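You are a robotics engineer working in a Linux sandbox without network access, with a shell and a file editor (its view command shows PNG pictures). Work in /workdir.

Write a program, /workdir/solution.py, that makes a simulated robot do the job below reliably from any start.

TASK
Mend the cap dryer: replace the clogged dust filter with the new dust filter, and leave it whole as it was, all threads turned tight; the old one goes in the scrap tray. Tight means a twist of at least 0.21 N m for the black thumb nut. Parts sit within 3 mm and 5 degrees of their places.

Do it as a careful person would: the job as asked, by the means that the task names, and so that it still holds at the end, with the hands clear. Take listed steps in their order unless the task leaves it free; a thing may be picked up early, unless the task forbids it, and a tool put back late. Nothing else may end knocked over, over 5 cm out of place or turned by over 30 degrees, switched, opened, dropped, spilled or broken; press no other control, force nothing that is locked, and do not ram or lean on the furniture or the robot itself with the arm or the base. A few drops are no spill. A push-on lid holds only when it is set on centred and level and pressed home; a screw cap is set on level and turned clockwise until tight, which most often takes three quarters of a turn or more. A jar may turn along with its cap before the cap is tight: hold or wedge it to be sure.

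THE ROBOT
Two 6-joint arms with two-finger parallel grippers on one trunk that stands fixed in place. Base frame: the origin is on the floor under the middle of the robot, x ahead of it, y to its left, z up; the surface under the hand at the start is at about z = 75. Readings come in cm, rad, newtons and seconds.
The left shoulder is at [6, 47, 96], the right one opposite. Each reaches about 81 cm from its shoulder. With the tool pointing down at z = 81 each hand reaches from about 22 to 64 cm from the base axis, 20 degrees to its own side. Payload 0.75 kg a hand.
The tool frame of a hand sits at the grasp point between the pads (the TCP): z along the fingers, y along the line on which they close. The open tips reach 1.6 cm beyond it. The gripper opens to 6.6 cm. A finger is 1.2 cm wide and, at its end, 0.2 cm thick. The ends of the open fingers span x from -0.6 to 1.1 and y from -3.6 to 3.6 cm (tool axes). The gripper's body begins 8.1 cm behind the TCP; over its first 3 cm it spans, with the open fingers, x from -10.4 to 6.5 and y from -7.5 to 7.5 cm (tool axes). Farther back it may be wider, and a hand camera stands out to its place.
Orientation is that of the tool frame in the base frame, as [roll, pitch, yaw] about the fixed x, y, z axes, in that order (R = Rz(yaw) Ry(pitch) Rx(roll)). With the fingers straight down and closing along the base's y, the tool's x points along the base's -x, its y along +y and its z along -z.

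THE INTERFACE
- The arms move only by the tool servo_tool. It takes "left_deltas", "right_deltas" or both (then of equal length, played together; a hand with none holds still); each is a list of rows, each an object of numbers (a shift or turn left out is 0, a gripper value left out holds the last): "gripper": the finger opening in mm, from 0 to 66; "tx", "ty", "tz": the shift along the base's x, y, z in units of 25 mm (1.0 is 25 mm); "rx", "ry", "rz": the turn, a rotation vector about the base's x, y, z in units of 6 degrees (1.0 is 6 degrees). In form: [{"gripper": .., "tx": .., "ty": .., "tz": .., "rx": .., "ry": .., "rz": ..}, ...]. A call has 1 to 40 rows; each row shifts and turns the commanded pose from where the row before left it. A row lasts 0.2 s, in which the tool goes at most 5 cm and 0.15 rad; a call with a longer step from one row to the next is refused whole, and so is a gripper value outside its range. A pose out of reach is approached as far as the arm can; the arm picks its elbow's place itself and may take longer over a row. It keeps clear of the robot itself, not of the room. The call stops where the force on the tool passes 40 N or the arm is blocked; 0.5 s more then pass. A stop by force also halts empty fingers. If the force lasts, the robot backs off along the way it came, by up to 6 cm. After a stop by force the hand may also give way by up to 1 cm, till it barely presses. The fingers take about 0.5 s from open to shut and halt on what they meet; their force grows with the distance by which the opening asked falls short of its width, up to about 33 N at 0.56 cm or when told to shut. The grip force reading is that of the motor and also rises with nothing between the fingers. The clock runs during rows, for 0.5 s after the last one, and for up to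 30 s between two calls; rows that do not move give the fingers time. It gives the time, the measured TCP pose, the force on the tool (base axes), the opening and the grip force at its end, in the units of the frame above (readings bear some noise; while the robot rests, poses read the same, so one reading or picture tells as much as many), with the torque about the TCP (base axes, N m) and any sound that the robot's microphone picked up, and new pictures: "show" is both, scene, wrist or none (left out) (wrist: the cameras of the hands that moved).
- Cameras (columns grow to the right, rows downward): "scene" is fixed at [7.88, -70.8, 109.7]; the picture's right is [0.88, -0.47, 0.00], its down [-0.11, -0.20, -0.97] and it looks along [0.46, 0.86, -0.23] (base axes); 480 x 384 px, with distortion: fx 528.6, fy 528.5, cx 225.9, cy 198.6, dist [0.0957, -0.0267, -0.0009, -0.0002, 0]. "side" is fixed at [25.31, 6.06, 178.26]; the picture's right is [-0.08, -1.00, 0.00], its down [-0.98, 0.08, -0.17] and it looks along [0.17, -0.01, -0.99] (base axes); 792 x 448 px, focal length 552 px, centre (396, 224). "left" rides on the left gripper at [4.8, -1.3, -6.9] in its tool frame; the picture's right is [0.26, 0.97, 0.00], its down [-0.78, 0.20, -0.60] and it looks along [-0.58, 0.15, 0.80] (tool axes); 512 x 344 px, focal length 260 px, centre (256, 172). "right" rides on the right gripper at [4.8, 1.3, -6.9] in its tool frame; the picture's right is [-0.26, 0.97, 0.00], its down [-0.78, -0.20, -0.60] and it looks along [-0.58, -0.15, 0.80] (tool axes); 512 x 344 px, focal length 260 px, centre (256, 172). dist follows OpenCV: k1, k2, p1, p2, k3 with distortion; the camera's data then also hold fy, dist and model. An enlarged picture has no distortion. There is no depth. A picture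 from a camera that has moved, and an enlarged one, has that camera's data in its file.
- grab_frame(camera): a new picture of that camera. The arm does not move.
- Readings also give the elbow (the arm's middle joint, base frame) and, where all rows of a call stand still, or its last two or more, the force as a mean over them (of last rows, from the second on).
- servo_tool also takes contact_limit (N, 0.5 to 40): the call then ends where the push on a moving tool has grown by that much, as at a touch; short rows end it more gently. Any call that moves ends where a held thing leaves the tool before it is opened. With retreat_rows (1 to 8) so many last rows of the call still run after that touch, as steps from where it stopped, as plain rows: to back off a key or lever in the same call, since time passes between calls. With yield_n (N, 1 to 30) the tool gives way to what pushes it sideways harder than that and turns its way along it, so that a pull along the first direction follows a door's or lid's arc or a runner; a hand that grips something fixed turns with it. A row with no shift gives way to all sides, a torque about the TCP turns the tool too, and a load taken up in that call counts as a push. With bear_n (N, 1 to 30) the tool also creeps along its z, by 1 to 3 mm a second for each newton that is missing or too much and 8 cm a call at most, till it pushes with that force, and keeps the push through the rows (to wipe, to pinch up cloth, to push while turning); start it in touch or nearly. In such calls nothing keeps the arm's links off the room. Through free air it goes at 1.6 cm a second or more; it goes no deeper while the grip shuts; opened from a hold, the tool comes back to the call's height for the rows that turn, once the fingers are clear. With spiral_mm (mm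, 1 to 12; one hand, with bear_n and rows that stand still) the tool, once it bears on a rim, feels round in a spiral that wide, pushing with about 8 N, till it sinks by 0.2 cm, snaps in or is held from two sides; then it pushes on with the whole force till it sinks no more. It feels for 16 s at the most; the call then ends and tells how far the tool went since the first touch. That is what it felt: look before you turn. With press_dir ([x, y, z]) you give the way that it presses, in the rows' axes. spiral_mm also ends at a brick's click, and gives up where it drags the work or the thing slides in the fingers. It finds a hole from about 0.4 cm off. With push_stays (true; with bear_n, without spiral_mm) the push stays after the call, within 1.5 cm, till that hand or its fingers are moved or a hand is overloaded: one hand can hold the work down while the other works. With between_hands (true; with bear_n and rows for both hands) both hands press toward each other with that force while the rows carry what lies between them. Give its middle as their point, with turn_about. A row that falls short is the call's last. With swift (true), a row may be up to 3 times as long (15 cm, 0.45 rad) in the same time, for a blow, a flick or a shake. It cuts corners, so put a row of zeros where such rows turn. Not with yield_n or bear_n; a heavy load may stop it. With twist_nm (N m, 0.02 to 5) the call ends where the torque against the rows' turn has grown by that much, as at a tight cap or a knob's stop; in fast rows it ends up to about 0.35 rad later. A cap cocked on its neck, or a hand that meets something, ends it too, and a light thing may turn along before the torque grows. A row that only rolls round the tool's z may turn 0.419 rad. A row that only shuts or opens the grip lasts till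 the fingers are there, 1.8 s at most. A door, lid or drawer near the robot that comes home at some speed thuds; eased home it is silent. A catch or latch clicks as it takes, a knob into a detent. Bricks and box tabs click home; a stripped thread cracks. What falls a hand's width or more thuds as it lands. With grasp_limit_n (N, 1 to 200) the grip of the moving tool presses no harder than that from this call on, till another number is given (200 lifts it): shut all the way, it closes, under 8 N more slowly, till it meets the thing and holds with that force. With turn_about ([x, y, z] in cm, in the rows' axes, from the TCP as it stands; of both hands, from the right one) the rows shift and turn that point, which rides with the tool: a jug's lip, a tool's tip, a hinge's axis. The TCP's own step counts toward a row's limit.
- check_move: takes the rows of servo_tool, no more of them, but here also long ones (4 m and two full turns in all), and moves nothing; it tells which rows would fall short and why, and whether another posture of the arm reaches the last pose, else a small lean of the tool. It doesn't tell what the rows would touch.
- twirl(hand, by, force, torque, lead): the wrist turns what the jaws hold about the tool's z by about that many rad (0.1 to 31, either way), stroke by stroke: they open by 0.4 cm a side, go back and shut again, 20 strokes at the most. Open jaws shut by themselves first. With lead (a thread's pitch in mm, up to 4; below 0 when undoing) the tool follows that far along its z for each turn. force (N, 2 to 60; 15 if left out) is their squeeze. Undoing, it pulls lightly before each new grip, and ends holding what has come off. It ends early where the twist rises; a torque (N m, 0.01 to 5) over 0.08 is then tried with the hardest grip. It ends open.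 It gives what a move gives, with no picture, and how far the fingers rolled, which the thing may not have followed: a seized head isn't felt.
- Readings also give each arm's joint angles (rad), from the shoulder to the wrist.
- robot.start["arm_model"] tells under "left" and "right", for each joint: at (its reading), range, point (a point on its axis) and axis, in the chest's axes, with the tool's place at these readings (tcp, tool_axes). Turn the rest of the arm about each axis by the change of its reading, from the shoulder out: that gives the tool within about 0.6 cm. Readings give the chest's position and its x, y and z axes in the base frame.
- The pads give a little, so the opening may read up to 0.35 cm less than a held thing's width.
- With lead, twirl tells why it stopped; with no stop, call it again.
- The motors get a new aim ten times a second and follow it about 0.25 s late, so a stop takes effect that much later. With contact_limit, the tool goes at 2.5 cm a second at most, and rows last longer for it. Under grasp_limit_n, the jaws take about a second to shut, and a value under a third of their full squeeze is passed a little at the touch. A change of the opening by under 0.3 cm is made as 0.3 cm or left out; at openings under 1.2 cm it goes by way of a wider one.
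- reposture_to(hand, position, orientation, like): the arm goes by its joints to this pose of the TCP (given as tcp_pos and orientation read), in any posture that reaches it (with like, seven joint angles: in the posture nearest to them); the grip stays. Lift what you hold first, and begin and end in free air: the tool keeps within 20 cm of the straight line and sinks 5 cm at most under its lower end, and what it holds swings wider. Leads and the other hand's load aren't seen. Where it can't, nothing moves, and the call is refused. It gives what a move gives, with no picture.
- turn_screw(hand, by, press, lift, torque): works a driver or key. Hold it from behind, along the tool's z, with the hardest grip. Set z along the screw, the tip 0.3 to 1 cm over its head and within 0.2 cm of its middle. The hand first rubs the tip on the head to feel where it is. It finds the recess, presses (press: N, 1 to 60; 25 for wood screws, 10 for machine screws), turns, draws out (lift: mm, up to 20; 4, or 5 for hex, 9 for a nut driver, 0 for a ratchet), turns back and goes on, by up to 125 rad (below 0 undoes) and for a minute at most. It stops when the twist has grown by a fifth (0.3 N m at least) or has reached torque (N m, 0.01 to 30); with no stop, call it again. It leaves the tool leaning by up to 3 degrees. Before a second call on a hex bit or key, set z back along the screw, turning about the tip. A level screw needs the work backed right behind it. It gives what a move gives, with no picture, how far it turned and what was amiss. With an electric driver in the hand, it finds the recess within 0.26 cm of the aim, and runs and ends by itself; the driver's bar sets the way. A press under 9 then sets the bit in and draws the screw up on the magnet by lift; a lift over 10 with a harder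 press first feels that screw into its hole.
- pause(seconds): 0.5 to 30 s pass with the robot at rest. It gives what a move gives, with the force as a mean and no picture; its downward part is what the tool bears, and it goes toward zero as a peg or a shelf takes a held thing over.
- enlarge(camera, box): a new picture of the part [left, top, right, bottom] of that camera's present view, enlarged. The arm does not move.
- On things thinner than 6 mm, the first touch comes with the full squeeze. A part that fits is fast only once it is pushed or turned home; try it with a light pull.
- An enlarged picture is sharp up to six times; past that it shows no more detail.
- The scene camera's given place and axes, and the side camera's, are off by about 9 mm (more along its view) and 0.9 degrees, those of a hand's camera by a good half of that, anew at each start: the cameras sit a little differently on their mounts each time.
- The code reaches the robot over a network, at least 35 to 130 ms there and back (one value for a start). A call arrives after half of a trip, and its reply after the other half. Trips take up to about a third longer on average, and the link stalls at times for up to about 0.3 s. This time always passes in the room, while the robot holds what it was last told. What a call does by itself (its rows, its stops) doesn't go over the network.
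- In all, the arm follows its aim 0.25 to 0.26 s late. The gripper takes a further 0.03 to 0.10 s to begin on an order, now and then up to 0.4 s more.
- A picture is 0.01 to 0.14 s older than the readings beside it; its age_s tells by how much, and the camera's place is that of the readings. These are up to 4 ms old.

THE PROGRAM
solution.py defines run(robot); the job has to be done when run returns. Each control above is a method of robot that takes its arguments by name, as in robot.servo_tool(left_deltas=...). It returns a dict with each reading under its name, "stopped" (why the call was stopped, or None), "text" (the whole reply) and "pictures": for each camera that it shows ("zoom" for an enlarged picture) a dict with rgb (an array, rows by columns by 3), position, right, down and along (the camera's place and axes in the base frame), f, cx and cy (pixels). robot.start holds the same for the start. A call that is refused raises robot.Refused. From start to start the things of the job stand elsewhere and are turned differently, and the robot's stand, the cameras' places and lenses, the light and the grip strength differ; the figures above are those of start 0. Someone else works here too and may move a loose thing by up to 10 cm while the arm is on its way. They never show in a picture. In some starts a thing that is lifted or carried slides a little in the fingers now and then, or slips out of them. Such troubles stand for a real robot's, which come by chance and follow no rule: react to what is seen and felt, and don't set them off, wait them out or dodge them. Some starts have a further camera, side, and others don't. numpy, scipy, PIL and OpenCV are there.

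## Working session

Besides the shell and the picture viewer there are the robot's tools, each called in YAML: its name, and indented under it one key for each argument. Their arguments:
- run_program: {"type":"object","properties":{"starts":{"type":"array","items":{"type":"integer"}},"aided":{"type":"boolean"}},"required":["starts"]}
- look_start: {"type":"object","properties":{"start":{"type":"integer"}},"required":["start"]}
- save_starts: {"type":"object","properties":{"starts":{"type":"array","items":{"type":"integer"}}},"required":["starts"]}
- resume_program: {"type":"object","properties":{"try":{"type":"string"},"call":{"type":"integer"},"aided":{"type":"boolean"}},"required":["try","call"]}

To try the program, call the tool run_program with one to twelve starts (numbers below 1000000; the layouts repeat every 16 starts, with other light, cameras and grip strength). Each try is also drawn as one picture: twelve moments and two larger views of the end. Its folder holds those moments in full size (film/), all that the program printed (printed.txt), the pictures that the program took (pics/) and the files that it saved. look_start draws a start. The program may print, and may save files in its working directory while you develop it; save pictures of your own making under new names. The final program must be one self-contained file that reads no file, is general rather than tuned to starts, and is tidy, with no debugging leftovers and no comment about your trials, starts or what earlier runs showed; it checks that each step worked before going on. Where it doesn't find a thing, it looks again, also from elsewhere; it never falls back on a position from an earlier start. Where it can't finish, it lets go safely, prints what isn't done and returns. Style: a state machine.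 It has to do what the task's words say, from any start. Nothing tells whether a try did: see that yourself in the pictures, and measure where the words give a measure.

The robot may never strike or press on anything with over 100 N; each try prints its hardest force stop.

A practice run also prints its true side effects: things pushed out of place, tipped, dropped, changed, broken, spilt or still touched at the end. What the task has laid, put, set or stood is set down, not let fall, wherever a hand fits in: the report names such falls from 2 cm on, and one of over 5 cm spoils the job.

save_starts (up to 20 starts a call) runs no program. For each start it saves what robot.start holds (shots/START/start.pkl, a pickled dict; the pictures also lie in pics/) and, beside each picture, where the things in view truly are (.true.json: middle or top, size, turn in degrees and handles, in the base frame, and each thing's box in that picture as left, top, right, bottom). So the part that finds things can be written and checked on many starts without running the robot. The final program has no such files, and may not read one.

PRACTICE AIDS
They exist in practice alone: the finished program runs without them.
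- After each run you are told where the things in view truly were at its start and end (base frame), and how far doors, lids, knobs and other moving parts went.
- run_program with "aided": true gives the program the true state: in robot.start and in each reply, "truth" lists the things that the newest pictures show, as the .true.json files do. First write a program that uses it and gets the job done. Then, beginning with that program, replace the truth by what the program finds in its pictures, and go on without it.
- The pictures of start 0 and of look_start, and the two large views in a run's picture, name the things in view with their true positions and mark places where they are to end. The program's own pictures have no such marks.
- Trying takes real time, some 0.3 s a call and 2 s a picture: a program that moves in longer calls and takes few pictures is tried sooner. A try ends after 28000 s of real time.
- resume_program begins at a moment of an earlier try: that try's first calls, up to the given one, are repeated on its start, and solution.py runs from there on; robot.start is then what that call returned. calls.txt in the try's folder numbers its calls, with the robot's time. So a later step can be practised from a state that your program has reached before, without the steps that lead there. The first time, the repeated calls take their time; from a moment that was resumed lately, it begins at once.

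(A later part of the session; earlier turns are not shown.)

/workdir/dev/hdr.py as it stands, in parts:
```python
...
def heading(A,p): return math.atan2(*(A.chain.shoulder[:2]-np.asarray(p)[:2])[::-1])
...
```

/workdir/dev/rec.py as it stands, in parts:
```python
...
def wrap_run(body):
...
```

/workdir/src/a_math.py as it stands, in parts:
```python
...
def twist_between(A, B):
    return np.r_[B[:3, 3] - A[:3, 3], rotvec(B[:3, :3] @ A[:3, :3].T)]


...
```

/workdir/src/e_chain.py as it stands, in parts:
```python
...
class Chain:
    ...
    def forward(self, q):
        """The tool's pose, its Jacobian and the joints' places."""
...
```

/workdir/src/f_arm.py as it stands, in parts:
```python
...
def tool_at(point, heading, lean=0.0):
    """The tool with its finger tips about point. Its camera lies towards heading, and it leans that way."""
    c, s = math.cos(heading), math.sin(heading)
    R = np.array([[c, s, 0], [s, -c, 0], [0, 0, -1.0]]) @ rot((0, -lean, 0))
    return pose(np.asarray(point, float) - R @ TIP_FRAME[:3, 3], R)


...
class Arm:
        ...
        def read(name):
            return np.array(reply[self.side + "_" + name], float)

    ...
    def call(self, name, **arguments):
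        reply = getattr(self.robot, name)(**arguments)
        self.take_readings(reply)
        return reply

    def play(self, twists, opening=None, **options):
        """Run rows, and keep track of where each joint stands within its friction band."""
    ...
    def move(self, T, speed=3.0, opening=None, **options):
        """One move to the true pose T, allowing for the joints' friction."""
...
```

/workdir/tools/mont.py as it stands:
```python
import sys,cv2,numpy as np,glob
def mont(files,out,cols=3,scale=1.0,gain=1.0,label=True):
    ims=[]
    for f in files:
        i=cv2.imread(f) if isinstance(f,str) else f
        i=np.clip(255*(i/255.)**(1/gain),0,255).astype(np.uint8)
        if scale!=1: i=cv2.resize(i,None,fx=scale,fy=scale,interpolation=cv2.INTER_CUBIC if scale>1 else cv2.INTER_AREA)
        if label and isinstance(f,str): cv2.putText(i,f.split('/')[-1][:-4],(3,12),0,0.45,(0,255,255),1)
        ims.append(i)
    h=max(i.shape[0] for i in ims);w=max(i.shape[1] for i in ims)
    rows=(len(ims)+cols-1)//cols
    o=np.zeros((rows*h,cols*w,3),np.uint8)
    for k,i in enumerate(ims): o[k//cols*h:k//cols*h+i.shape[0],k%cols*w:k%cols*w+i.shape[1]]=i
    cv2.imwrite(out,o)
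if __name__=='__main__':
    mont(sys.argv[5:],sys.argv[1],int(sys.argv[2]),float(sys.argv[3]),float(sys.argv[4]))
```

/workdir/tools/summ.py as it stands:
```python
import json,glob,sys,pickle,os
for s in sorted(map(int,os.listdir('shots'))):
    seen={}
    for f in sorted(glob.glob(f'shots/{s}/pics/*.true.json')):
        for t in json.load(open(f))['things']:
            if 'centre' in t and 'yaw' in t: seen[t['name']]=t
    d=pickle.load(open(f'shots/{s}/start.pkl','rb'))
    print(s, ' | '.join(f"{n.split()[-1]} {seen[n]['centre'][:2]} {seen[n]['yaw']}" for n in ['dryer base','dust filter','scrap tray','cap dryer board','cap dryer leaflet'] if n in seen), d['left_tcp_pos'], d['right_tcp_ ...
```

```bash
cd /workdir; cat src/g_belief.py dev/load.py dev/rec.py dev/hdr.py; cat solution.py
```

```text
# ---------------------------------------------------------------- what is believed of the dryer's place and the arms' offsets


class Belief:
    """A Kalman filter over both arms' joint offsets and the dryer's x, y, z and yaw."""

    def __init__(self, arms):
        self.arms, self.dryer = arms, None
        self.P = np.diag(np.array([0.015, 0.02, 0.02, 0.02, 0.04, 0.03] * 2 + [1.5, 1.5, 0.3, 0.1]) ** 2)

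    def block(self, arm):
        k = 6 * self.arms.index(arm)
        return slice(k, k + 6)

    def loosen(self, shift, turn):
        self.P[12:, 12:] += np.diag([shift ** 2, shift ** 2, 0, turn ** 2])

    def slopes(self, arm, point):
        """How a thing at point seems to shift and turn as the arm's offsets change."""
        block = self.block(arm)
        self.P[block, block] += np.diag(np.minimum(0.005 * arm.travel, 0.004) ** 2)
        arm.travel = np.zeros(6)
        carry = np.eye(6)
        carry[:3, 3:] = -skew(point - arm.T[:3, 3])
        H = np.zeros((6, 16))
        H[:, block] = -carry @ arm.jacobian
        return H

    def sight(self, arm, views, solids, others=(), search=0, least=0.45):
        """Fit the dryer in the views and take that in. Gives the fit, or None where it doesn't agree."""
        H = self.slopes(arm, self.dryer[:3, 3])
        H[[0, 1, 2, 5], [12, 13, 14, 15]] = 1
        S = H @ self.P @ H.T + np.diag([0.02] * 3 + [0.001] * 3) ** 2
        fit = find_pose(views, solids, self.dryer, S, others, search)
        if fit.share < least or fit.count < 25:
            return None
        change = self.P @ H.T @ np.linalg.solve(S, twist_between(self.dryer, fit.T))
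        gain = fit.information @ np.linalg.inv(S @ fit.information + np.eye(6))
        self.P -= self.P @ H.T @ gain @ H @ self.P
        self.P = (self.P + self.P.T) / 2
        for each in self.arms:
            each.offsets = each.offsets + change[self.block(each)]
        self.dryer = nudged(self.dryer, np.r_[change[12:15], 0, 0, change[15]])
        for view in views:
            view.camera = arm.T @ arm.mount
            view.screens = [(view.screens[0][0], arm.T @ TIP_FRAME)]
        return fit


def find_pose(views, solids, prior, spread, others=(), search=0):
    """Fit the solids near prior; with search, also from the best shifts of up to so many pixels."""
    view, starts = views[0], [prior]
    if search:
        points = visible_outline(view, solids, prior, others)[:, :3]
        middle = points.mean(axis=0) if len(points) else prior[:3, 3]
        g = pixel_gradients(view, np.array([middle, middle]), np.eye(2))
        J = np.c_[g, np.cross(middle - prior[:3, 3], g)]
        gain = spread @ J.T @ np.linalg.inv(J @ spread @ J.T)
        starts += [nudged(prior, gain @ shift) for shift in best_shifts(view, solids, prior, search, others)]
    fits = [fit_edges(views[:1], solids, start, prior, spread, others) for start in starts]
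    best = max(fits, key=lambda fit: fit.count * fit.share)
    if len(views) > 1:
        best = fit_edges(views, solids, best.T, prior, spread, others, reaches=(6, 4, 3, 2))
    return best
import glob,sys,pickle
sys.path[:0]=['/workdir/dev','/workdir/tools']
for _f in sorted(glob.glob('/workdir/src/*.py')): exec(compile(open(_f).read(),_f,'exec'))
np.set_printoptions(precision=2, suppress=True, linewidth=170)
from mont import mont
def bright(rgb,g=1.4): return np.ascontiguousarray(np.clip(255*(rgb[...,::-1]/255.)**(1/g),0,255).astype(np.uint8))
def dots(im,U,col=(0,255,0),s=1,r=14):
    for q in U: cv2.circle(im,tuple(np.int32((q*s-.5)*16)),r,col,-1,cv2.LINE_AA,4)
class Rec:
    """robot wrapper that logs"""
    def __init__(s,robot):
        s.r=robot; s.start=robot.start; s.Refused=robot.Refused; s.log=[('start',{},robot.start)]; s.truth={}; s.take(robot.start); s.n=0
    def take(s,r):
        seen={}
        for t in r.get('truth',[]): seen.setdefault(t['name'],[]).append(t)
        s.truth.update(seen)
        if 't' in r: s.t=r['t']
    def __getattr__(s,name):
        def f(**kw):
            r=getattr(s.r,name)(**kw); s.n+=1; s.log.append((name,kw,r)); s.take(r); return r
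        return f
    def save(s): pickle.dump(s.log,open('log.pkl','wb'))
def show(name,view,things,g=1.5):
    im=bright(view.rgb,g); s=1.5; im=cv2.resize(im,None,fx=s,fy=s,interpolation=cv2.INTER_CUBIC)
    for k,(sol,T) in enumerate(things):
        rows=visible_outline(view,sol,T,things[:k]+things[k+1:],spacing=7)
        if len(rows): dots(im,view.project(rows[:,:3])[0],[(0,255,0),(0,0,255),(255,0,255),(0,255,255)][k%4],s,12)
    cv2.imwrite(name+'.png',im)
def keep_state(rec,arms,B,extra=None):
    st=dict(n=rec.n,arms=[{k:v for k,v in a.__dict__.items() if k not in('robot','load')} for a in arms],P=B.P,D=B.dryer,extra=extra)
    for a in st['arms']: a['chain']=dict(a['chain'].__dict__)
    pickle.dump(st,open(f'state.pkl','wb')); print('STATE at call',rec.n)
def load_state(rec,path):
    st=pickle.load(open(path,'rb')); arms=[]
    for d in st['arms']:
        a=Arm.__new__(Arm); a.__dict__.update(d); c=Chain.__new__(Chain); c.__dict__.update(d['chain']); a.chain=c; a.robot=rec; a.load=None; arms.append(a)
    B=Belief(arms); B.P=st['P']; B.dryer=st['D']; rec.n=st['n']
    return arms,B,st['extra']
def wrap_run(body):
    def run(robot):
        sys.stdout=open('log.txt','w',buffering=1)
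        rec=Rec(robot)
        try: body(rec)
        except Exception:
            import traceback; traceback.print_exc(file=sys.stdout)
        rec.save()
    return run
def fmt(e): return '%s %s'%(np.round(e[:3],2),np.round(np.degrees(e[3:]),1))
exec(open('/workdir/dev/load.py').read()); exec(open('/workdir/dev/rec.py').read())
BASE=[Box(10.5,5.75,0.25,5.5,0.7)]
HOOD=[Cylinder(4.2,5.5,12.5,drawn='tsb'),Cylinder(1.85,12.5,19,drawn='s'),Box(9.7,1.5,5.5,6.0,drawn='top')]
NUTS=[Cylinder(1.4,6.3,7.4,8.2),Cylinder(1.4,6.3,7.4,-8.2)]
CAGE=[Ring(7.7,13.9),Cylinder(1.0,19.3,21.2,drawn='fs')]
def heading(A,p): return math.atan2(*(A.chain.shoulder[:2]-np.asarray(p)[:2])[::-1])
def uv(h): return np.array([np.cos(h),np.sin(h),0])
def brief(r,h): return {k.replace(h+'_',''):v for k,v in r.items() if k not in('text','pictures','truth') and not k.startswith(('chest','left' if h=='right' else 'right')) and 'elbow' not in k}
exec(open('/workdir/dev/hdr.py').read())
def body(rec):
    arms,B,_=load_state(rec,'/workdir/runs/009_start4/state.pkl'); L,R=arms
    L.move(tool_at(L.tips+2*UP,heading(L,L.tips)))
    p=np.array([45,33,102.5]); L.move(tool_at(p,heading(L,p)))
    p[2]=75.8+6.4+1.2; L.move(tool_at(p,heading(L,p)))
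    for i in range(7):
        r=L.play([np.array([0,0,-.3,0,0,0])]); print(L.tips,L.force,r['stopped'])
    L.grip(3); 
    for by in (1.0,2.0,-4.0):
        r=L.call('twirl',hand='left',by=by,lead=1*np.sign(by)); print(brief(r,'left'))
    L.grip(6.6); L.move(tool_at(p+18*UP,heading(L,p)))
    c=B.dryer[:3,3]; hd=heading(L,c); M=BASE+HOOD+NUTS
    for k,(dh,d,z,lean) in enumerate([(.6,5,23,0),(-.6,5,23,0),(.7,14,15,.3),(-.6,14,12,.4),(0,14,10,.5)]):
        L.move(tool_at(c+uv(hd+dh)*d+z*UP,hd+dh,lean))
        v=L.look(); f=B.sight(L,[v],M,search=10); print(f and (f.share,f.count),np.degrees(L.offsets),B.dryer[:3,3],np.degrees(yaw_of(B.dryer))); show(f'o{k}',v,[(M,B.dryer)])
        if k>1:
            z=L.look_closer(v,apply(B.dryer,(-8.2,0,6.5)),2.5); show(f'z{k}',z,[(M,B.dryer)],2)
    keep_state(rec,arms,B)
run=wrap_run(body)
```

```bash
cd /workdir; ls runs/010_start4 runs/010_start4/pics runs/010_start4/film; cat runs/010_start4/log.txt | tail -20; tail -12 runs/010_start4/calls.txt; python3 tools/summ.py | head -60; cat shots/4/*/*.true.json | head -80
```

```text
runs/010_start4:
calls.txt
film
film.png
log.pkl
log.txt
o0.png
o1.png
o2.png
o3.png
o4.png
pics
printed.txt
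solution.py
state.pkl
z2.png
z3.png
z4.png

runs/010_start4/film:
00_0s.png
01_5s.png
02_18s.png
03_24s.png
04_29s.png
05_35s.png
06_40s.png
07_60s.png
08_126s.png
09_133s.png
10_153s.png
11_159s.png

runs/010_start4/pics:
048_scene.json
048_scene.png
072_left.json
072_left.png
076_left.json
076_left.png
079_left.json
079_left.png
080_zoom.json
080_zoom.png
084_left.json
084_left.png
085_zoom.json
085_zoom.png
088_left.json
088_left.png
089_zoom.json
089_zoom.png
[44.67 33.07 83.01] [1.5 0.3 3.2] None
[44.69 33.06 82.77] [ 1.3 -0.5  3.3] None
[44.7  33.02 82.52] [ 2.2 -0.6  3.4] None
[44.69 33.03 82.31] [ 0.6 -0.2  5.7] None
[44.73 32.95 82.22] [-1.   0.  10.7] None
[44.83 32.94 82.2 ] [-0.8  0.4 16.5] None
[44.93 32.89 82.2 ] [-2.7  0.9 20.9] None
{'stopped': None, 't': 59.7, 'tcp_pos': [45.21, 33.32, 83.4], 'orientation': [3.13, -0.016, 1.763], 'contact_force': [0.2, 0.1, 0.4], 'mean force': [-0.3, 0.28, 0.19], 'moment': [-0.03, 0.05, 0.03], 'gripper_width': 3.27, 'finger_force': 0.1, 'joint angles': [0.346, 0.407, 0.0, 1.799, -0.026, 0.934, -1.019], 'fingers rolled': 0.995, 'strokes': 2}
{'stopped': 'the grip shut on nothing', 't': 126.3, 'tcp_pos': [45.39, 33.11, 82.65], 'orientation': [-3.138, -0.026, 0.857], 'contact_force': [4.0, -2.0, -2.4], 'mean force': [3.3, -1.32, -1.8], 'moment': [0.06, 0.15, 0.02], 'gripper_width': 6.14, 'finger_force': 13.9, 'joint angles': [0.351, 0.426, 0.0, 1.798, -0.035, 0.911, -1.913], 'fingers rolled': 1.85, 'strokes': 4}
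{'stopped': 'the jaws are shut, and hold nothing', 't': 128.3, 'tcp_pos': [45.31, 33.13, 82.71], 'orientation': [-3.133, -0.023, 0.856], 'contact_force': [-4.8, 1.0, -1.8], 'mean force': [-3.87, 1.27, -2.69], 'moment': [-0.18, -0.24, 0.02], 'gripper_width': 6.01, 'finger_force': 15.6, 'joint angles': [0.351, 0.426, 0.0, 1.796, -0.031, 0.92, -1.916], 'fingers rolled': 0.0, 'strokes': 0}
(0.7647058823529411, 182) [-0.11  0.13  0.02  1.73  0.53  1.45] [33.62 10.03 75.75] -103.26466409825768
(0.7300613496932515, 119) [-0.11  0.08  0.04  1.75  0.51  1.63] [33.62 10.03 75.75] -103.09789702157353
(0.7092511013215859, 161) [-0.12  0.09  0.28  1.76  0.25  1.93] [33.64 10.02 75.6 ] -102.91210833189827
(0.673469387755102, 165) [-0.1  -0.04  0.21  2.    0.28  1.67] [33.59 10.01 75.69] -102.94400062895498
(0.6693548387096774, 166) [-0.14 -0.09  0.26  1.97  0.35  1.5 ] [33.56 10.01 75.71] -103.06402655233418
STATE at call 75
64 146.0 s servo_tool
65 146.7 s servo_tool
66 146.8 s grab_frame
67 147.1 s enlarge
68 153.5 s servo_tool
69 154.4 s servo_tool
70 154.4 s grab_frame
71 154.7 s enlarge
72 158.3 s servo_tool
73 159.1 s servo_tool
74 159.1 s grab_frame
75 159.4 s enlarge
0 base [44.8, 5.8] -51.0 | filter [35.2, 32.6] 12.0 | tray [55.1, -19.8] -90.0 | board [45.0, 4.7] -90.0 [31.97, 14.97, 102.68] [32.81, -12.89, 105.73] [-0.0, 0.02, 96.0] ['scene', 'right', 'left', 'side'] [  7.88 -70.8  109.7 ] 260.2
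1 base [45.5, 12.4] -84.0 | filter [31.6, 27.0] -139.0 | tray [50.3, -24.3] -90.0 | board [40.1, 0.1] -90.0 [36.0, 21.13, 104.68] [28.2, -6.22, 107.46] [-0.02, 0.0, 96.0] ['scene', 'right', 'left', 'side'] [   2.63 -104.79  129.11] 260.2
2 base [48.3, 7.7] -88.0 | filter [34.9, 30.7] 142.0 | tray [51.2, -14.7] -91.0 | board [41.5, 9.9] -91.0 [31.0, 16.89, 109.99] [33.29, -11.54, 102.42] [0.01, 0.01, 96.01] ['scene', 'right', 'left', 'side'] [-26.23  89.86 138.62] 260.2
3 base [36.7, -8.9] -98.0 | filter [36.0, 21.9] 78.0 | tray [53.5, -27.2] -89.0 | board [43.1, -2.8] -89.0 | leaflet [76.0, 1.5] -84.0 [34.86, 4.56, 99.32] [38.19, -35.6, 111.85] [0.0, -0.01, 96.01] ['scene', 'right', 'left', 'side'] [ -14.3  -104.7   127.75] 260.2
4 base [34.0, 10.4] -103.0 | filter [29.4, 32.5] 156.0 | tray [46.4, -11.9] -90.0 | board [36.6, 12.6] -90.0 | leaflet [70.8, 7.0] -91.0 [34.87, 22.92, 102.62] [28.53, -4.56, 106.78] [-0.01, 0.02, 95.97] ['scene', 'right', 'left', 'side'] [ 18.85  87.   114.36] 260.2
5 base [39.2, 5.8] -134.0 | filter [36.9, 36.1] -165.0 | tray [49.7, -13.3] -90.0 | board [39.8, 11.2] -90.0 [30.53, 17.87, 109.13] [33.56, -10.69, 103.48] [0.01, 0.02, 96.02] ['scene', 'right', 'left', 'side'] [-25.55  43.01 118.35] 260.2
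6 base [49.4, 9.4] -95.0 | filter [42.6, 28.6] 171.0 | tray [50.9, -20.0] -91.0 | board [41.4, 4.7] -91.0 | leaflet [76.5, 2.3] -93.0 [31.72, 15.54, 106.52] [34.49, -7.17, 99.37] [0.01, 0.0, 96.01] ['scene', 'right', 'left', 'side'] [  6.29  71.04 112.67] 260.2
7 base [36.8, 8.6] -94.0 | filter [35.6, 27.6] -3.0 | tray [53.6, -20.1] -90.0 | board [43.5, 4.4] -90.0 [39.41, 28.32, 103.36] [27.94, -7.29, 105.82] [0.03, -0.02, 96.0] ['scene', 'right', 'left', 'side'] [ 18.93   9.93 176.04] 260.2
8 base [31.6, 0.7] -90.0 | filter [32.5, 28.5] -135.0 | tray [46.9, -16.6] -91.0 | board [37.3, 8.1] -91.0 [26.46, 11.73, 108.23] [32.19, -14.36, 99.5] [0.01, -0.0, 96.01] ['scene', 'right', 'left', 'side'] [-24.24 -44.63 123.65] 260.2
9 base [39.5, 6.2] -127.0 | filter [32.3, 31.1] -166.0 | tray [53.6, -19.2] -88.0 | board [42.8, 5.0] -88.0 [36.78, 19.8, 102.7] [33.88, -9.74, 99.44] [-0.0, 0.0, 95.99] ['scene', 'right', 'left', 'side'] [ 19.41  79.28 127.7 ] 260.2
10 base [43.3, 1.7] -44.0 | filter [37.1, 26.8] -113.0 | tray [54.2, -18.9] -91.0 | board [44.5, 5.7] -91.0 [33.15, 12.18, 105.23] [33.19, -11.87, 99.47] [0.01, -0.0, 95.99] ['scene', 'right', 'left', 'side'] [ 35.52  83.8  119.64] 260.2
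11 base [52.2, 16.4] -113.0 | filter [37.3, 21.3] -90.0 | tray [54.7, -15.7] -159.0 | board [47.2, 1.3] -90.0 [34.36, 29.5, 103.74] [28.35, -5.02, 106.18] [0.01, 0.0, 95.99] ['scene', 'right', 'left', 'side'] [ 25.62  76.16 114.66] 260.2
12 base [36.1, 13.5] -128.0 | filter [33.2, 35.3] -88.0 | tray [46.5, -12.5] -90.0 | board [36.5, 12.0] -90.0 [34.64, 30.41, 107.64] [28.4, -4.7, 104.11] [-0.01, -0.0, 96.0] ['scene', 'right', 'left', 'side'] [ 11.91 121.77 118.51] 260.2
13 base [42.2, 27.9] -61.0 | filter [27.1, 30.6] -89.0 | tray [45.0, -6.3] -20.0 | board [37.4, 10.7] -89.0 [31.43, 48.35, 101.81] [28.73, 2.46, 99.27] [0.02, -0.0, 96.01] ['scene', 'right', 'left', 'side'] [-20.74 -42.46 108.4 ] 260.2
14 base [29.0, 3.3] -86.0 | filter [33.0, 20.8] -94.0 | tray [40.6, -16.9] 161.0 | board [36.0, 0.2] -90.0 [26.66, 11.17, 106.58] [27.75, -8.03, 107.54] [0.0, -0.01, 96.0] ['scene', 'right', 'left', 'side'] [-18.41 -54.34 122.38] 260.2
15 base [31.3, 5.1] -101.0 | filter [34.8, 32.2] 87.0 | tray [47.8, -17.4] -91.0 | board [38.2, 7.3] -91.0 | leaflet [70.8, 16.3] -85.0 [31.43, 16.17, 104.9] [32.68, -13.18, 99.51] [-0.0, -0.0, 96.0] ['scene', 'right', 'left', 'side'] [  0.45  79.   120.06] 260.2
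{"time_s": 0.0, "things": [{"name": "dryer base", "centre": [34.0, 10.4, 81.5], "size": [21.0, 11.5, 11.5], "yaw": -103.0, "tilt": 0, "foot_top_z": [75.8, 87.3], "box": [118, 0, 255, 101]}, {"name": "dust filter", "centre": [29.4, 32.5, 77.0], "size": [7.2, 7.2, 2.5], "yaw": 156.0, "tilt": 0, "foot_top_z": [75.8, 78.3], "box": [320, 0, 392, 52]}, {"name": "air hood", "centre": [34.0, 10.4, 88.0], "size": [19.4, 8.4, 13.5], "yaw": -103.0, "tilt": 0, "foot_top_z": [81.3, 94.8], "box": [52, 0, 228, 67]}, {"name": "dome cage", "centre": [34.0, 10.4, 93.1], "size": [15.4, 15.4, 7.8], "yaw": -103.0, "tilt": 0, "foot_top_z": [89.2, 97.0], "box": [0, 0, 191, 103]}, {"name": "black thumb nut", "centre": [35.9, 18.4, 82.5], "size": [2.8, 2.8, 1.4], "yaw": -103.0, "tilt": 0, "foot_top_z": [81.8, 83.2], "box": [189, 29, 221, 64]}, {"name": "black thumb nut", "centre": [32.2, 2.4, 82.5], "size": [2.8, 2.8, 1.4], "yaw": -103.0, "tilt": 0, "foot_top_z": [81.8, 83.2]}, {"name": "dryer scrap", "top": [46.4, -11.9, 76.2], "size": [11.9, 11.9], "yaw": -90.0}, {"name": "cap dryer board", "centre": [36.6, 12.6, 75.4], "size": [64.0, 35.0, 0.8], "yaw": -90.0, "tilt": 0, "foot_top_z": [75.0, 75.8], "box": [4, 0, 478, 202]}, {"name": "scrap tray", "centre": [46.4, -11.9, 77.0], "size": [12.5, 12.5, 2.5], "yaw": -90.0, "tilt": 0, "foot_top_z": [75.8, 78.3], "box": [0, 75, 10, 106]}, {"name": "cap dryer leaflet", "centre": [70.8, 7.0, 88.3], "size": [42.0, 19.3, 26.5], "yaw": -91.0, "tilt": 0, "foot_top_z": [75.0, 101.5], "box": [0, 184, 241, 344]}, {"name": "box lid", "centre": [51.3, 60.8, 85.0], "size": [23.3, 36.7, 1.5], "yaw": -88.0, "tilt": 0, "foot_top_z": [84.2, 85.8], "box": [354, 135, 512, 321]}]}{"time_s": 0.0, "things": [{"name": "dryer base", "centre": [34.0, 10.4, 81.5], "size": [21.0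, 11.5, 11.5], "yaw": -103.0, "tilt": 0, "foot_top_z": [75.8, 87.3], "box": [293, 0, 497, 99]}, {"name": "dust filter", "centre": [29.4, 32.5, 77.0], "size": [7.2, 7.2, 2.5], "yaw": 156.0, "tilt": 0, "foot_top_z": [75.8, 78.3]}, {"name": "air hood", "centre": [34.0, 10.4, 88.0], "size": [19.4, 8.4, 13.5], "yaw": -103.0, "tilt": 0, "foot_top_z": [81.3, 94.8], "box": [305, 7, 478, 98]}, {"name": "dome cage", "centre": [34.0, 10.4, 93.1], "size": [15.4, 15.4, 7.8], "yaw": -103.0, "tilt": 0, "foot_top_z": [89.2, 97.0], "box": [340, 0, 512, 103]}, {"name": "black thumb nut", "centre": [35.9, 18.4, 82.5], "size": [2.8, 2.8, 1.4], "yaw": -103.0, "tilt": 0, "foot_top_z": [81.8, 83.2], "box": [467, 34, 487, 53]}, {"name": "black thumb nut", "centre": [32.2, 2.4, 82.5], "size": [2.8, 2.8, 1.4], "yaw": -103.0, "tilt": 0, "foot_top_z": [81.8, 83.2], "box": [308, 41, 334, 70]}, {"name": "dryer scrap", "top": [46.4, -11.9, 76.2], "size": [11.9, 11.9], "yaw": -90.0}, {"name": "cap dryer board", "centre": [36.6, 12.6, 75.4], "size": [64.0, 35.0, 0.8], "yaw": -90.0, "tilt": 0, "foot_top_z": [75.0, 75.8], "box": [122, 0, 512, 194]}, {"name": "scrap tray", "centre": [46.4, -11.9, 77.0], "size": [12.5, 12.5, 2.5], "yaw": -90.0, "tilt": 0, "foot_top_z": [75.8, 78.3], "box": [192, 116, 283, 196]}, {"name": "cap dryer leaflet", "centre": [70.8, 7.0, 88.3], "size": [42.0, 19.3, 26.5], "yaw": -91.0, "tilt": 0, "foot_top_z": [75.0, 101.5], "box": [253, 190, 512, 344]}, {"name": "box lid", "centre": [51.3, 60.8, 85.0], "size": [23.3, 36.7, 1.5], "yaw": -88.0, "tilt": 0, "foot_top_z": [84.2, 85.8]}]}{"time_s": 0.0, "things": [{"name": "dryer base", "centre": [34.0, 10.4, 81.5], "size": [21.0, 11.5, 11.5], "yaw": -103.0, "tilt": 0, "foot_top_z": [75.8, 87.3], "box": [169, 229, 279, 308]}, {"name": "dust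 filter", "centre": [29.4, 32.5, 77.0], "size": [7.2, 7.2, 2.5], "yaw": 156.0, "tilt": 0, "foot_top_z": [75.8, 78.3], "box": [199, 330, 254, 371]}, {"name": "air hood", "centre": [34.0, 10.4, 88.0], "size": [19.4, 8.4, 13.5], "yaw": -103.0, "tilt": 0, "foot_top_z": [81.3, 94.8], "box": [193, 184, 257, 270]}, {"name": "dome cage", "centre": [34.0, 10.4, 93.1], "size": [15.4, 15.4, 7.8], "yaw": -103.0, "tilt": 0, "foot_top_z": [89.2, 97.0], "box": [182, 157, 274, 219]}, {"name": "black thumb nut", "centre": [35.9, 18.4, 82.5], "size": [2.8, 2.8, 1.4], "yaw": -103.0, "tilt": 0, "foot_top_z": [81.8, 83.2], "box": [197, 250, 215, 265]}, {"name": "black thumb nut", "centre": [32.2, 2.4, 82.5], "size": [2.8, 2.8, 1.4], "yaw": -103.0, "tilt": 0, "foot_top_z": [81.8, 83.2]}, {"name": "dryer scrap", "top": [46.4, -11.9, 76.2], "size": [11.9, 11.9], "yaw": -90.0}, {"name": "cap dryer board", "centre": [36.6, 12.6, 75.4], "size": [64.0, 35.0, 0.8], "yaw": -90.0, "tilt": 0, "foot_top_z": [75.0, 75.8], "box": [-5, 219, 323, 405]}, {"name": "scrap tray", "centre": [46.4, -11.9, 77.0], "size": [12.5, 12.5, 2.5], "yaw": -90.0, "tilt": 0, "foot_top_z": [75.8, 78.3], "box": [160, 205, 204, 237]}, {"name": "cap dryer leaflet", "centre": [70.8, 7.0, 88.3], "size": [42.0, 19.3, 26.5], "yaw": -91.0, "tilt": 0, "foot_top_z": [75.0, 101.5], "box": [-31, 102, 137, 315]}, {"name": "box lid", "centre": [51.3, 60.8, 85.0], "size": [23.3, 36.7, 1.5], "yaw": -88.0, "tilt": 0, "foot_top_z": [84.2, 85.8], "box": [-33, 342, 134, 406]}]}{"time_s": 0.0, "things": [{"name": "dryer base", "centre": [34.0, 10.4, 81.5], "size": [21.0, 11.5, 11.5], "yaw": -103.0, "tilt": 0, "foot_top_z": [75.8, 87.3], "box": [319, 204, 438, 289]}, {"name": "dust filter", "centre": [29.4, 32.5, 77.0], "size": [7.2, 7.2, 2.5], "yaw":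 156.0, "tilt": 0, "foot_top_z": [75.8, 78.3], "box": [262, 302, 302, 342]}, {"name": "air hood", "centre": [34.0, 10.4, 88.0], "size": [19.4, 8.4, 13.5], "yaw": -103.0, "tilt": 0, "foot_top_z": [81.3, 94.8], "box": [323, 214, 429, 267]}, {"name": "dome cage", "centre": [34.0, 10.4, 93.1], "size": [15.4, 15.4, 7.8], "yaw": -103.0, "tilt": 0, "foot_top_z": [89.2, 97.0], "box": [329, 192, 420, 282]}, {"name": "black thumb nut", "centre": [35.9, 18.4, 82.5], "size": [2.8, 2.8, 1.4], "yaw": -103.0, "tilt": 0, "foot_top_z": [81.8, 83.2], "box": [324, 246, 340, 261]}, {"name": "black thumb nut", "centre": [32.2, 2.4, 82.5], "size": [2.8, 2.8, 1.4], "yaw": -103.0, "tilt": 0, "foot_top_z": [81.8, 83.2], "box": [412, 225, 428, 241]}, {"name": "dryer scrap", "top": [46.4, -11.9, 76.2], "size": [11.9, 11.9], "yaw": -90.0}, {"name": "cap dryer board", "centre": [36.6, 12.6, 75.4], "size": [64.0, 35.0, 0.8], "yaw": -90.0, "tilt": 0, "foot_top_z": [75.0, 75.8], "box": [176, 112, 547, 402]}, {"name": "scrap tray", "centre": [46.4, -11.9, 77.0], "size": [12.5, 12.5, 2.5], "yaw": -90.0, "tilt": 0, "foot_top_z": [75.8, 78.3], "box": [410, 113, 475, 184]}, {"name": "cap dryer leaflet", "centre": [70.8, 7.0, 88.3], "size": [42.0, 19.3, 26.5], "yaw": -91.0, "tilt": 0, "foot_top_z": [75.0, 101.5], "box": [154, 0, 425, 161]}, {"name": "box lid", "centre": [51.3, 60.8, 85.0], "size": [23.3, 36.7, 1.5], "yaw": -88.0, "tilt": 0, "foot_top_z": [84.2, 85.8], "box": [0, 173, 167, 398]}]}
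```

View /workdir/start0/pics/000_scene.png

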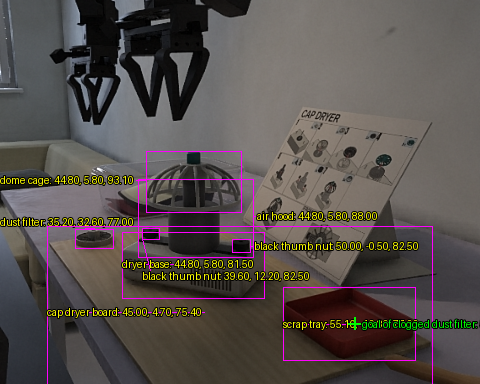

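```bash
cd /workdir; python3 tools/mont.py v/m.png 3 0.8 1.0 runs/010_start4/o1.png runs/010_start4/o2.png runs/010_start4/o4.png runs/010_start4/z2.png runs/010_start4/z3.png runs/010_start4/z4.png; cat tools/mont.py
```

```text
import sys,cv2,numpy as np,glob
def mont(files,out,cols=3,scale=1.0,gain=1.0,label=True):
    ims=[]
    for f in files:
        i=cv2.imread(f) if isinstance(f,str) else f
        i=np.clip(255*(i/255.)**(1/gain),0,255).astype(np.uint8)
        if scale!=1: i=cv2.resize(i,None,fx=scale,fy=scale,interpolation=cv2.INTER_CUBIC if scale>1 else cv2.INTER_AREA)
        if label and isinstance(f,str): cv2.putText(i,f.split('/')[-1][:-4],(3,12),0,0.45,(0,255,255),1)
        ims.append(i)
    h=max(i.shape[0] for i in ims);w=max(i.shape[1] for i in ims)
    rows=(len(ims)+cols-1)//cols
    o=np.zeros((rows*h,cols*w,3),np.uint8)
    for k,i in enumerate(ims): o[k//cols*h:k//cols*h+i.shape[0],k%cols*w:k%cols*w+i.shape[1]]=i
    cv2.imwrite(out,o)
if __name__=='__main__':
    mont(sys.argv[5:],sys.argv[1],int(sys.argv[2]),float(sys.argv[3]),float(sys.argv[4]))
```

View /workdir/v/m.png

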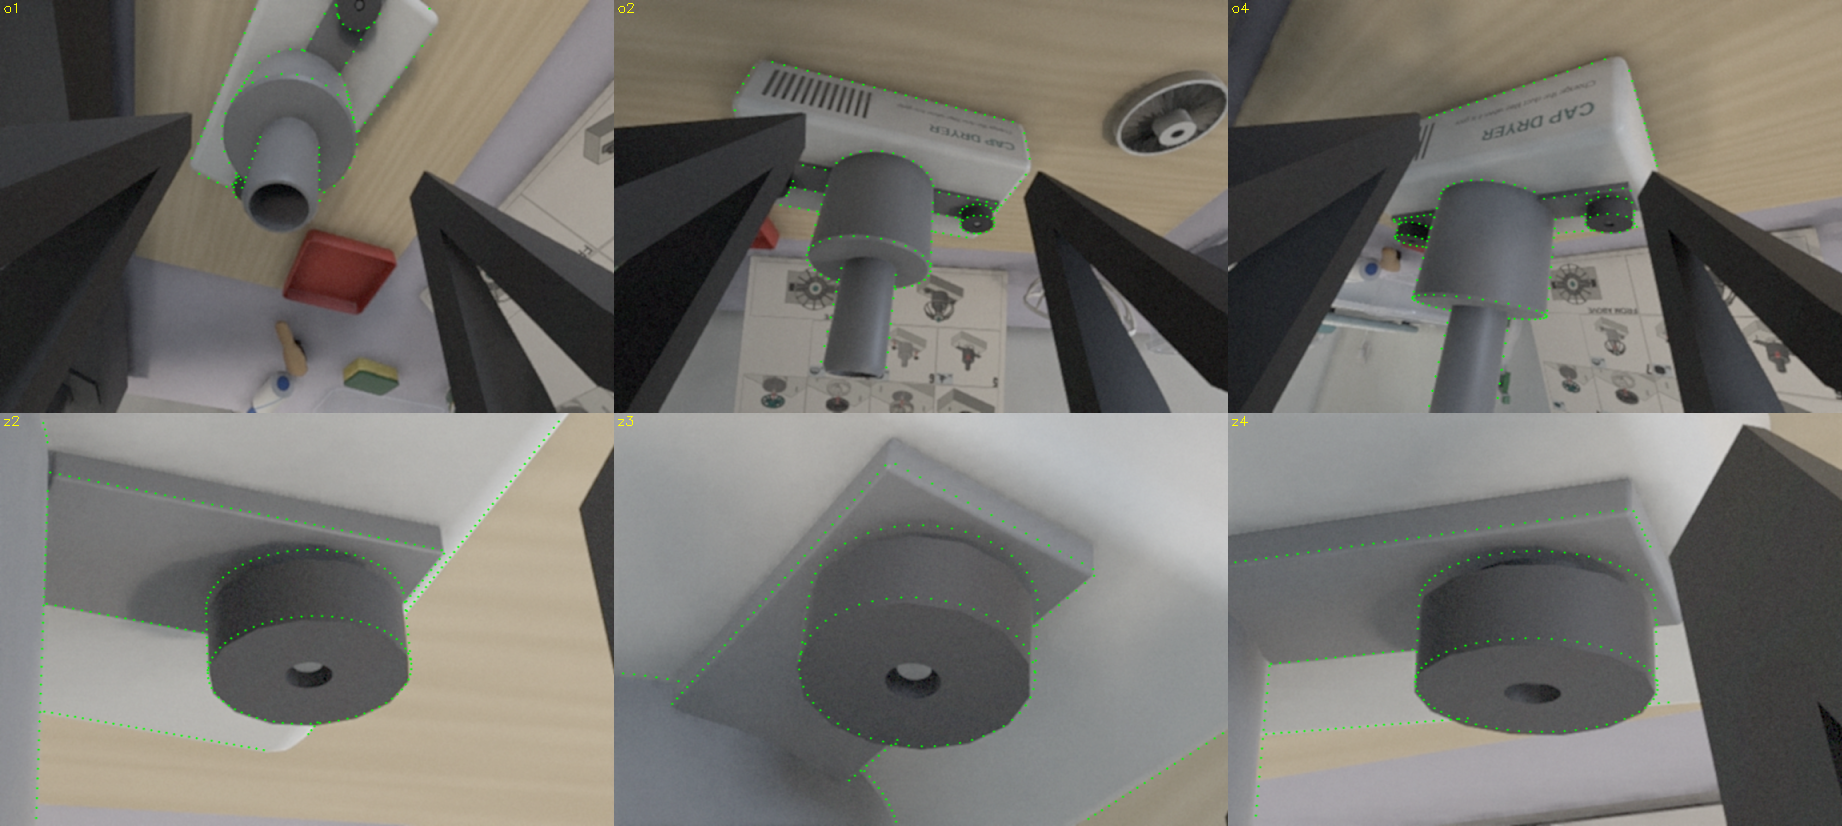

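```bash
cd /workdir; cat > solution.py <<'EOF'
exec(open('/workdir/dev/hdr.py').read())
def body(rec):
    import time
    L,R=Arm(rec,'left'),Arm(rec,'right')
    out=[]
    for A,p in((L,(40,15,102)),(R,(30,-25,92))):
        p=np.array(p,float)
        A.move(tool_at(p,heading(A,p)))
        qc=A.q.copy()
        def step(d,tag):
            nonlocal qc
            tw=twist_between(A.chain.forward(qc)[0],A.chain.forward(qc+d)[0]); qc=qc+d
            r=A.play([tw]); out.append((A.side,tag,r['t'],qc.copy(),A.q.copy(),A.force.copy(),A.moment.copy()))
        one=np.ones(6)
        for i in range(14): step(0.003*one,'up')
        for i in range(5): step(0*one,'hold')
        for i in range(22): step(-0.002*one,'down')
        A.call('pause',seconds=5); step(0*one,'pause')
        for i in range(22): step(0.002*one,'up')
        for s in (-.05,.05,-.02,.02,-.01,.01,-.03,.03): step(s*one,'big'); step(0*one,'hold')
    pickle.dump(out,open('ident.pkl','wb'))
run=wrap_run(body)
EOF
```

```text
(no output)
```

run_program:
  starts: [4]
  aided: true

```text
start 4: the program ran to its end; ended at 57 s after 67 calls; force stops 0; side effects: none; picture: runs/011_start4/film.png
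truly, at the start (base frame, cm): dryer base middle [34.0, 10.4, 81.5], turned -103.0 degrees; dust filter middle [29.4, 32.5, 77.0], turned 156.0 degrees; air hood middle [34.0, 10.4, 88.0], turned -103.0 degrees; dome cage middle [34.0, 10.4, 93.1], turned -103.0 degrees; black thumb nut middle [35.9, 18.4, 82.5], turned -103.0 degrees; black thumb nut middle [32.2, 2.4, 82.5], turned -103.0 degrees; dryer scrap top [46.4, -11.9, 76.2], turned -90.0 degrees; cap dryer board middle [36.6, 12.6, 75.4], turned -90.0 degrees; scrap tray middle [46.4, -11.9, 77.0], turned -90.0 degrees; cap dryer leaflet middle [70.8, 7.0, 88.3], turned -91.0 degrees; box lid middle [51.3, 60.8, 85.0], turned -88.0 degrees
truly, at the end (base frame, cm): dryer base middle [34.0, 10.4, 81.5], turned -103.0 degrees; dust filter middle [29.4, 32.5, 77.0], turned 156.0 degrees; air hood middle [34.0, 10.4, 88.0], turned -103.0 degrees; dome cage middle [34.0, 10.4, 93.1], turned -103.0 degrees; black thumb nut middle [35.9, 18.4, 82.5], turned -103.0 degrees; black thumb nut middle [32.2, 2.4, 82.5], turned -103.0 degrees; dryer scrap top [46.4, -11.9, 76.2], turned -90.0 degrees; cap dryer board middle [36.6, 12.6, 75.4], turned -90.0 degrees; scrap tray middle [46.4, -11.9, 77.0], turned -90.0 degrees; cap dryer leaflet middle [70.8, 7.0, 88.3], turned -91.0 degrees
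```

```bash
cd /workdir; cat runs/011_start4/log.txt; tail -3 runs/011_start4/calls.txt; ls runs/011_start4
```

```text
Traceback (most recent call last):
  File "<string>", line 35, in run
  File "solution.py", line 20, in body
    for s in (-.05,.05,-.02,.02,-.01,.01,-.03,.03): step(s*one,'big'); step(0*one,'hold')
                                                    ~~~~^^^^^^^^^^^^^
  File "solution.py", line 13, in step
    r=A.play([tw]); out.append((A.side,tag,r['t'],qc.copy(),A.q.copy(),A.force.copy(),A.moment.copy()))
  File "/workdir/src/f_arm.py", line 64, in play
    reply = self.call("servo_tool", **{self.side + "_deltas": [row_of(t, opening) for t in part]}, **options)
  File "/workdir/src/f_arm.py", line 56, in call
    reply = getattr(self.robot, name)(**arguments)
  File "<string>", line 12, in f
Refused: row 1 steps farther than a row can; nothing moved
64 55.6 s servo_tool
65 56.4 s servo_tool
66 57.2 s servo_tool
calls.txt
film
film.png
log.pkl
log.txt
pics
printed.txt
solution.py
```

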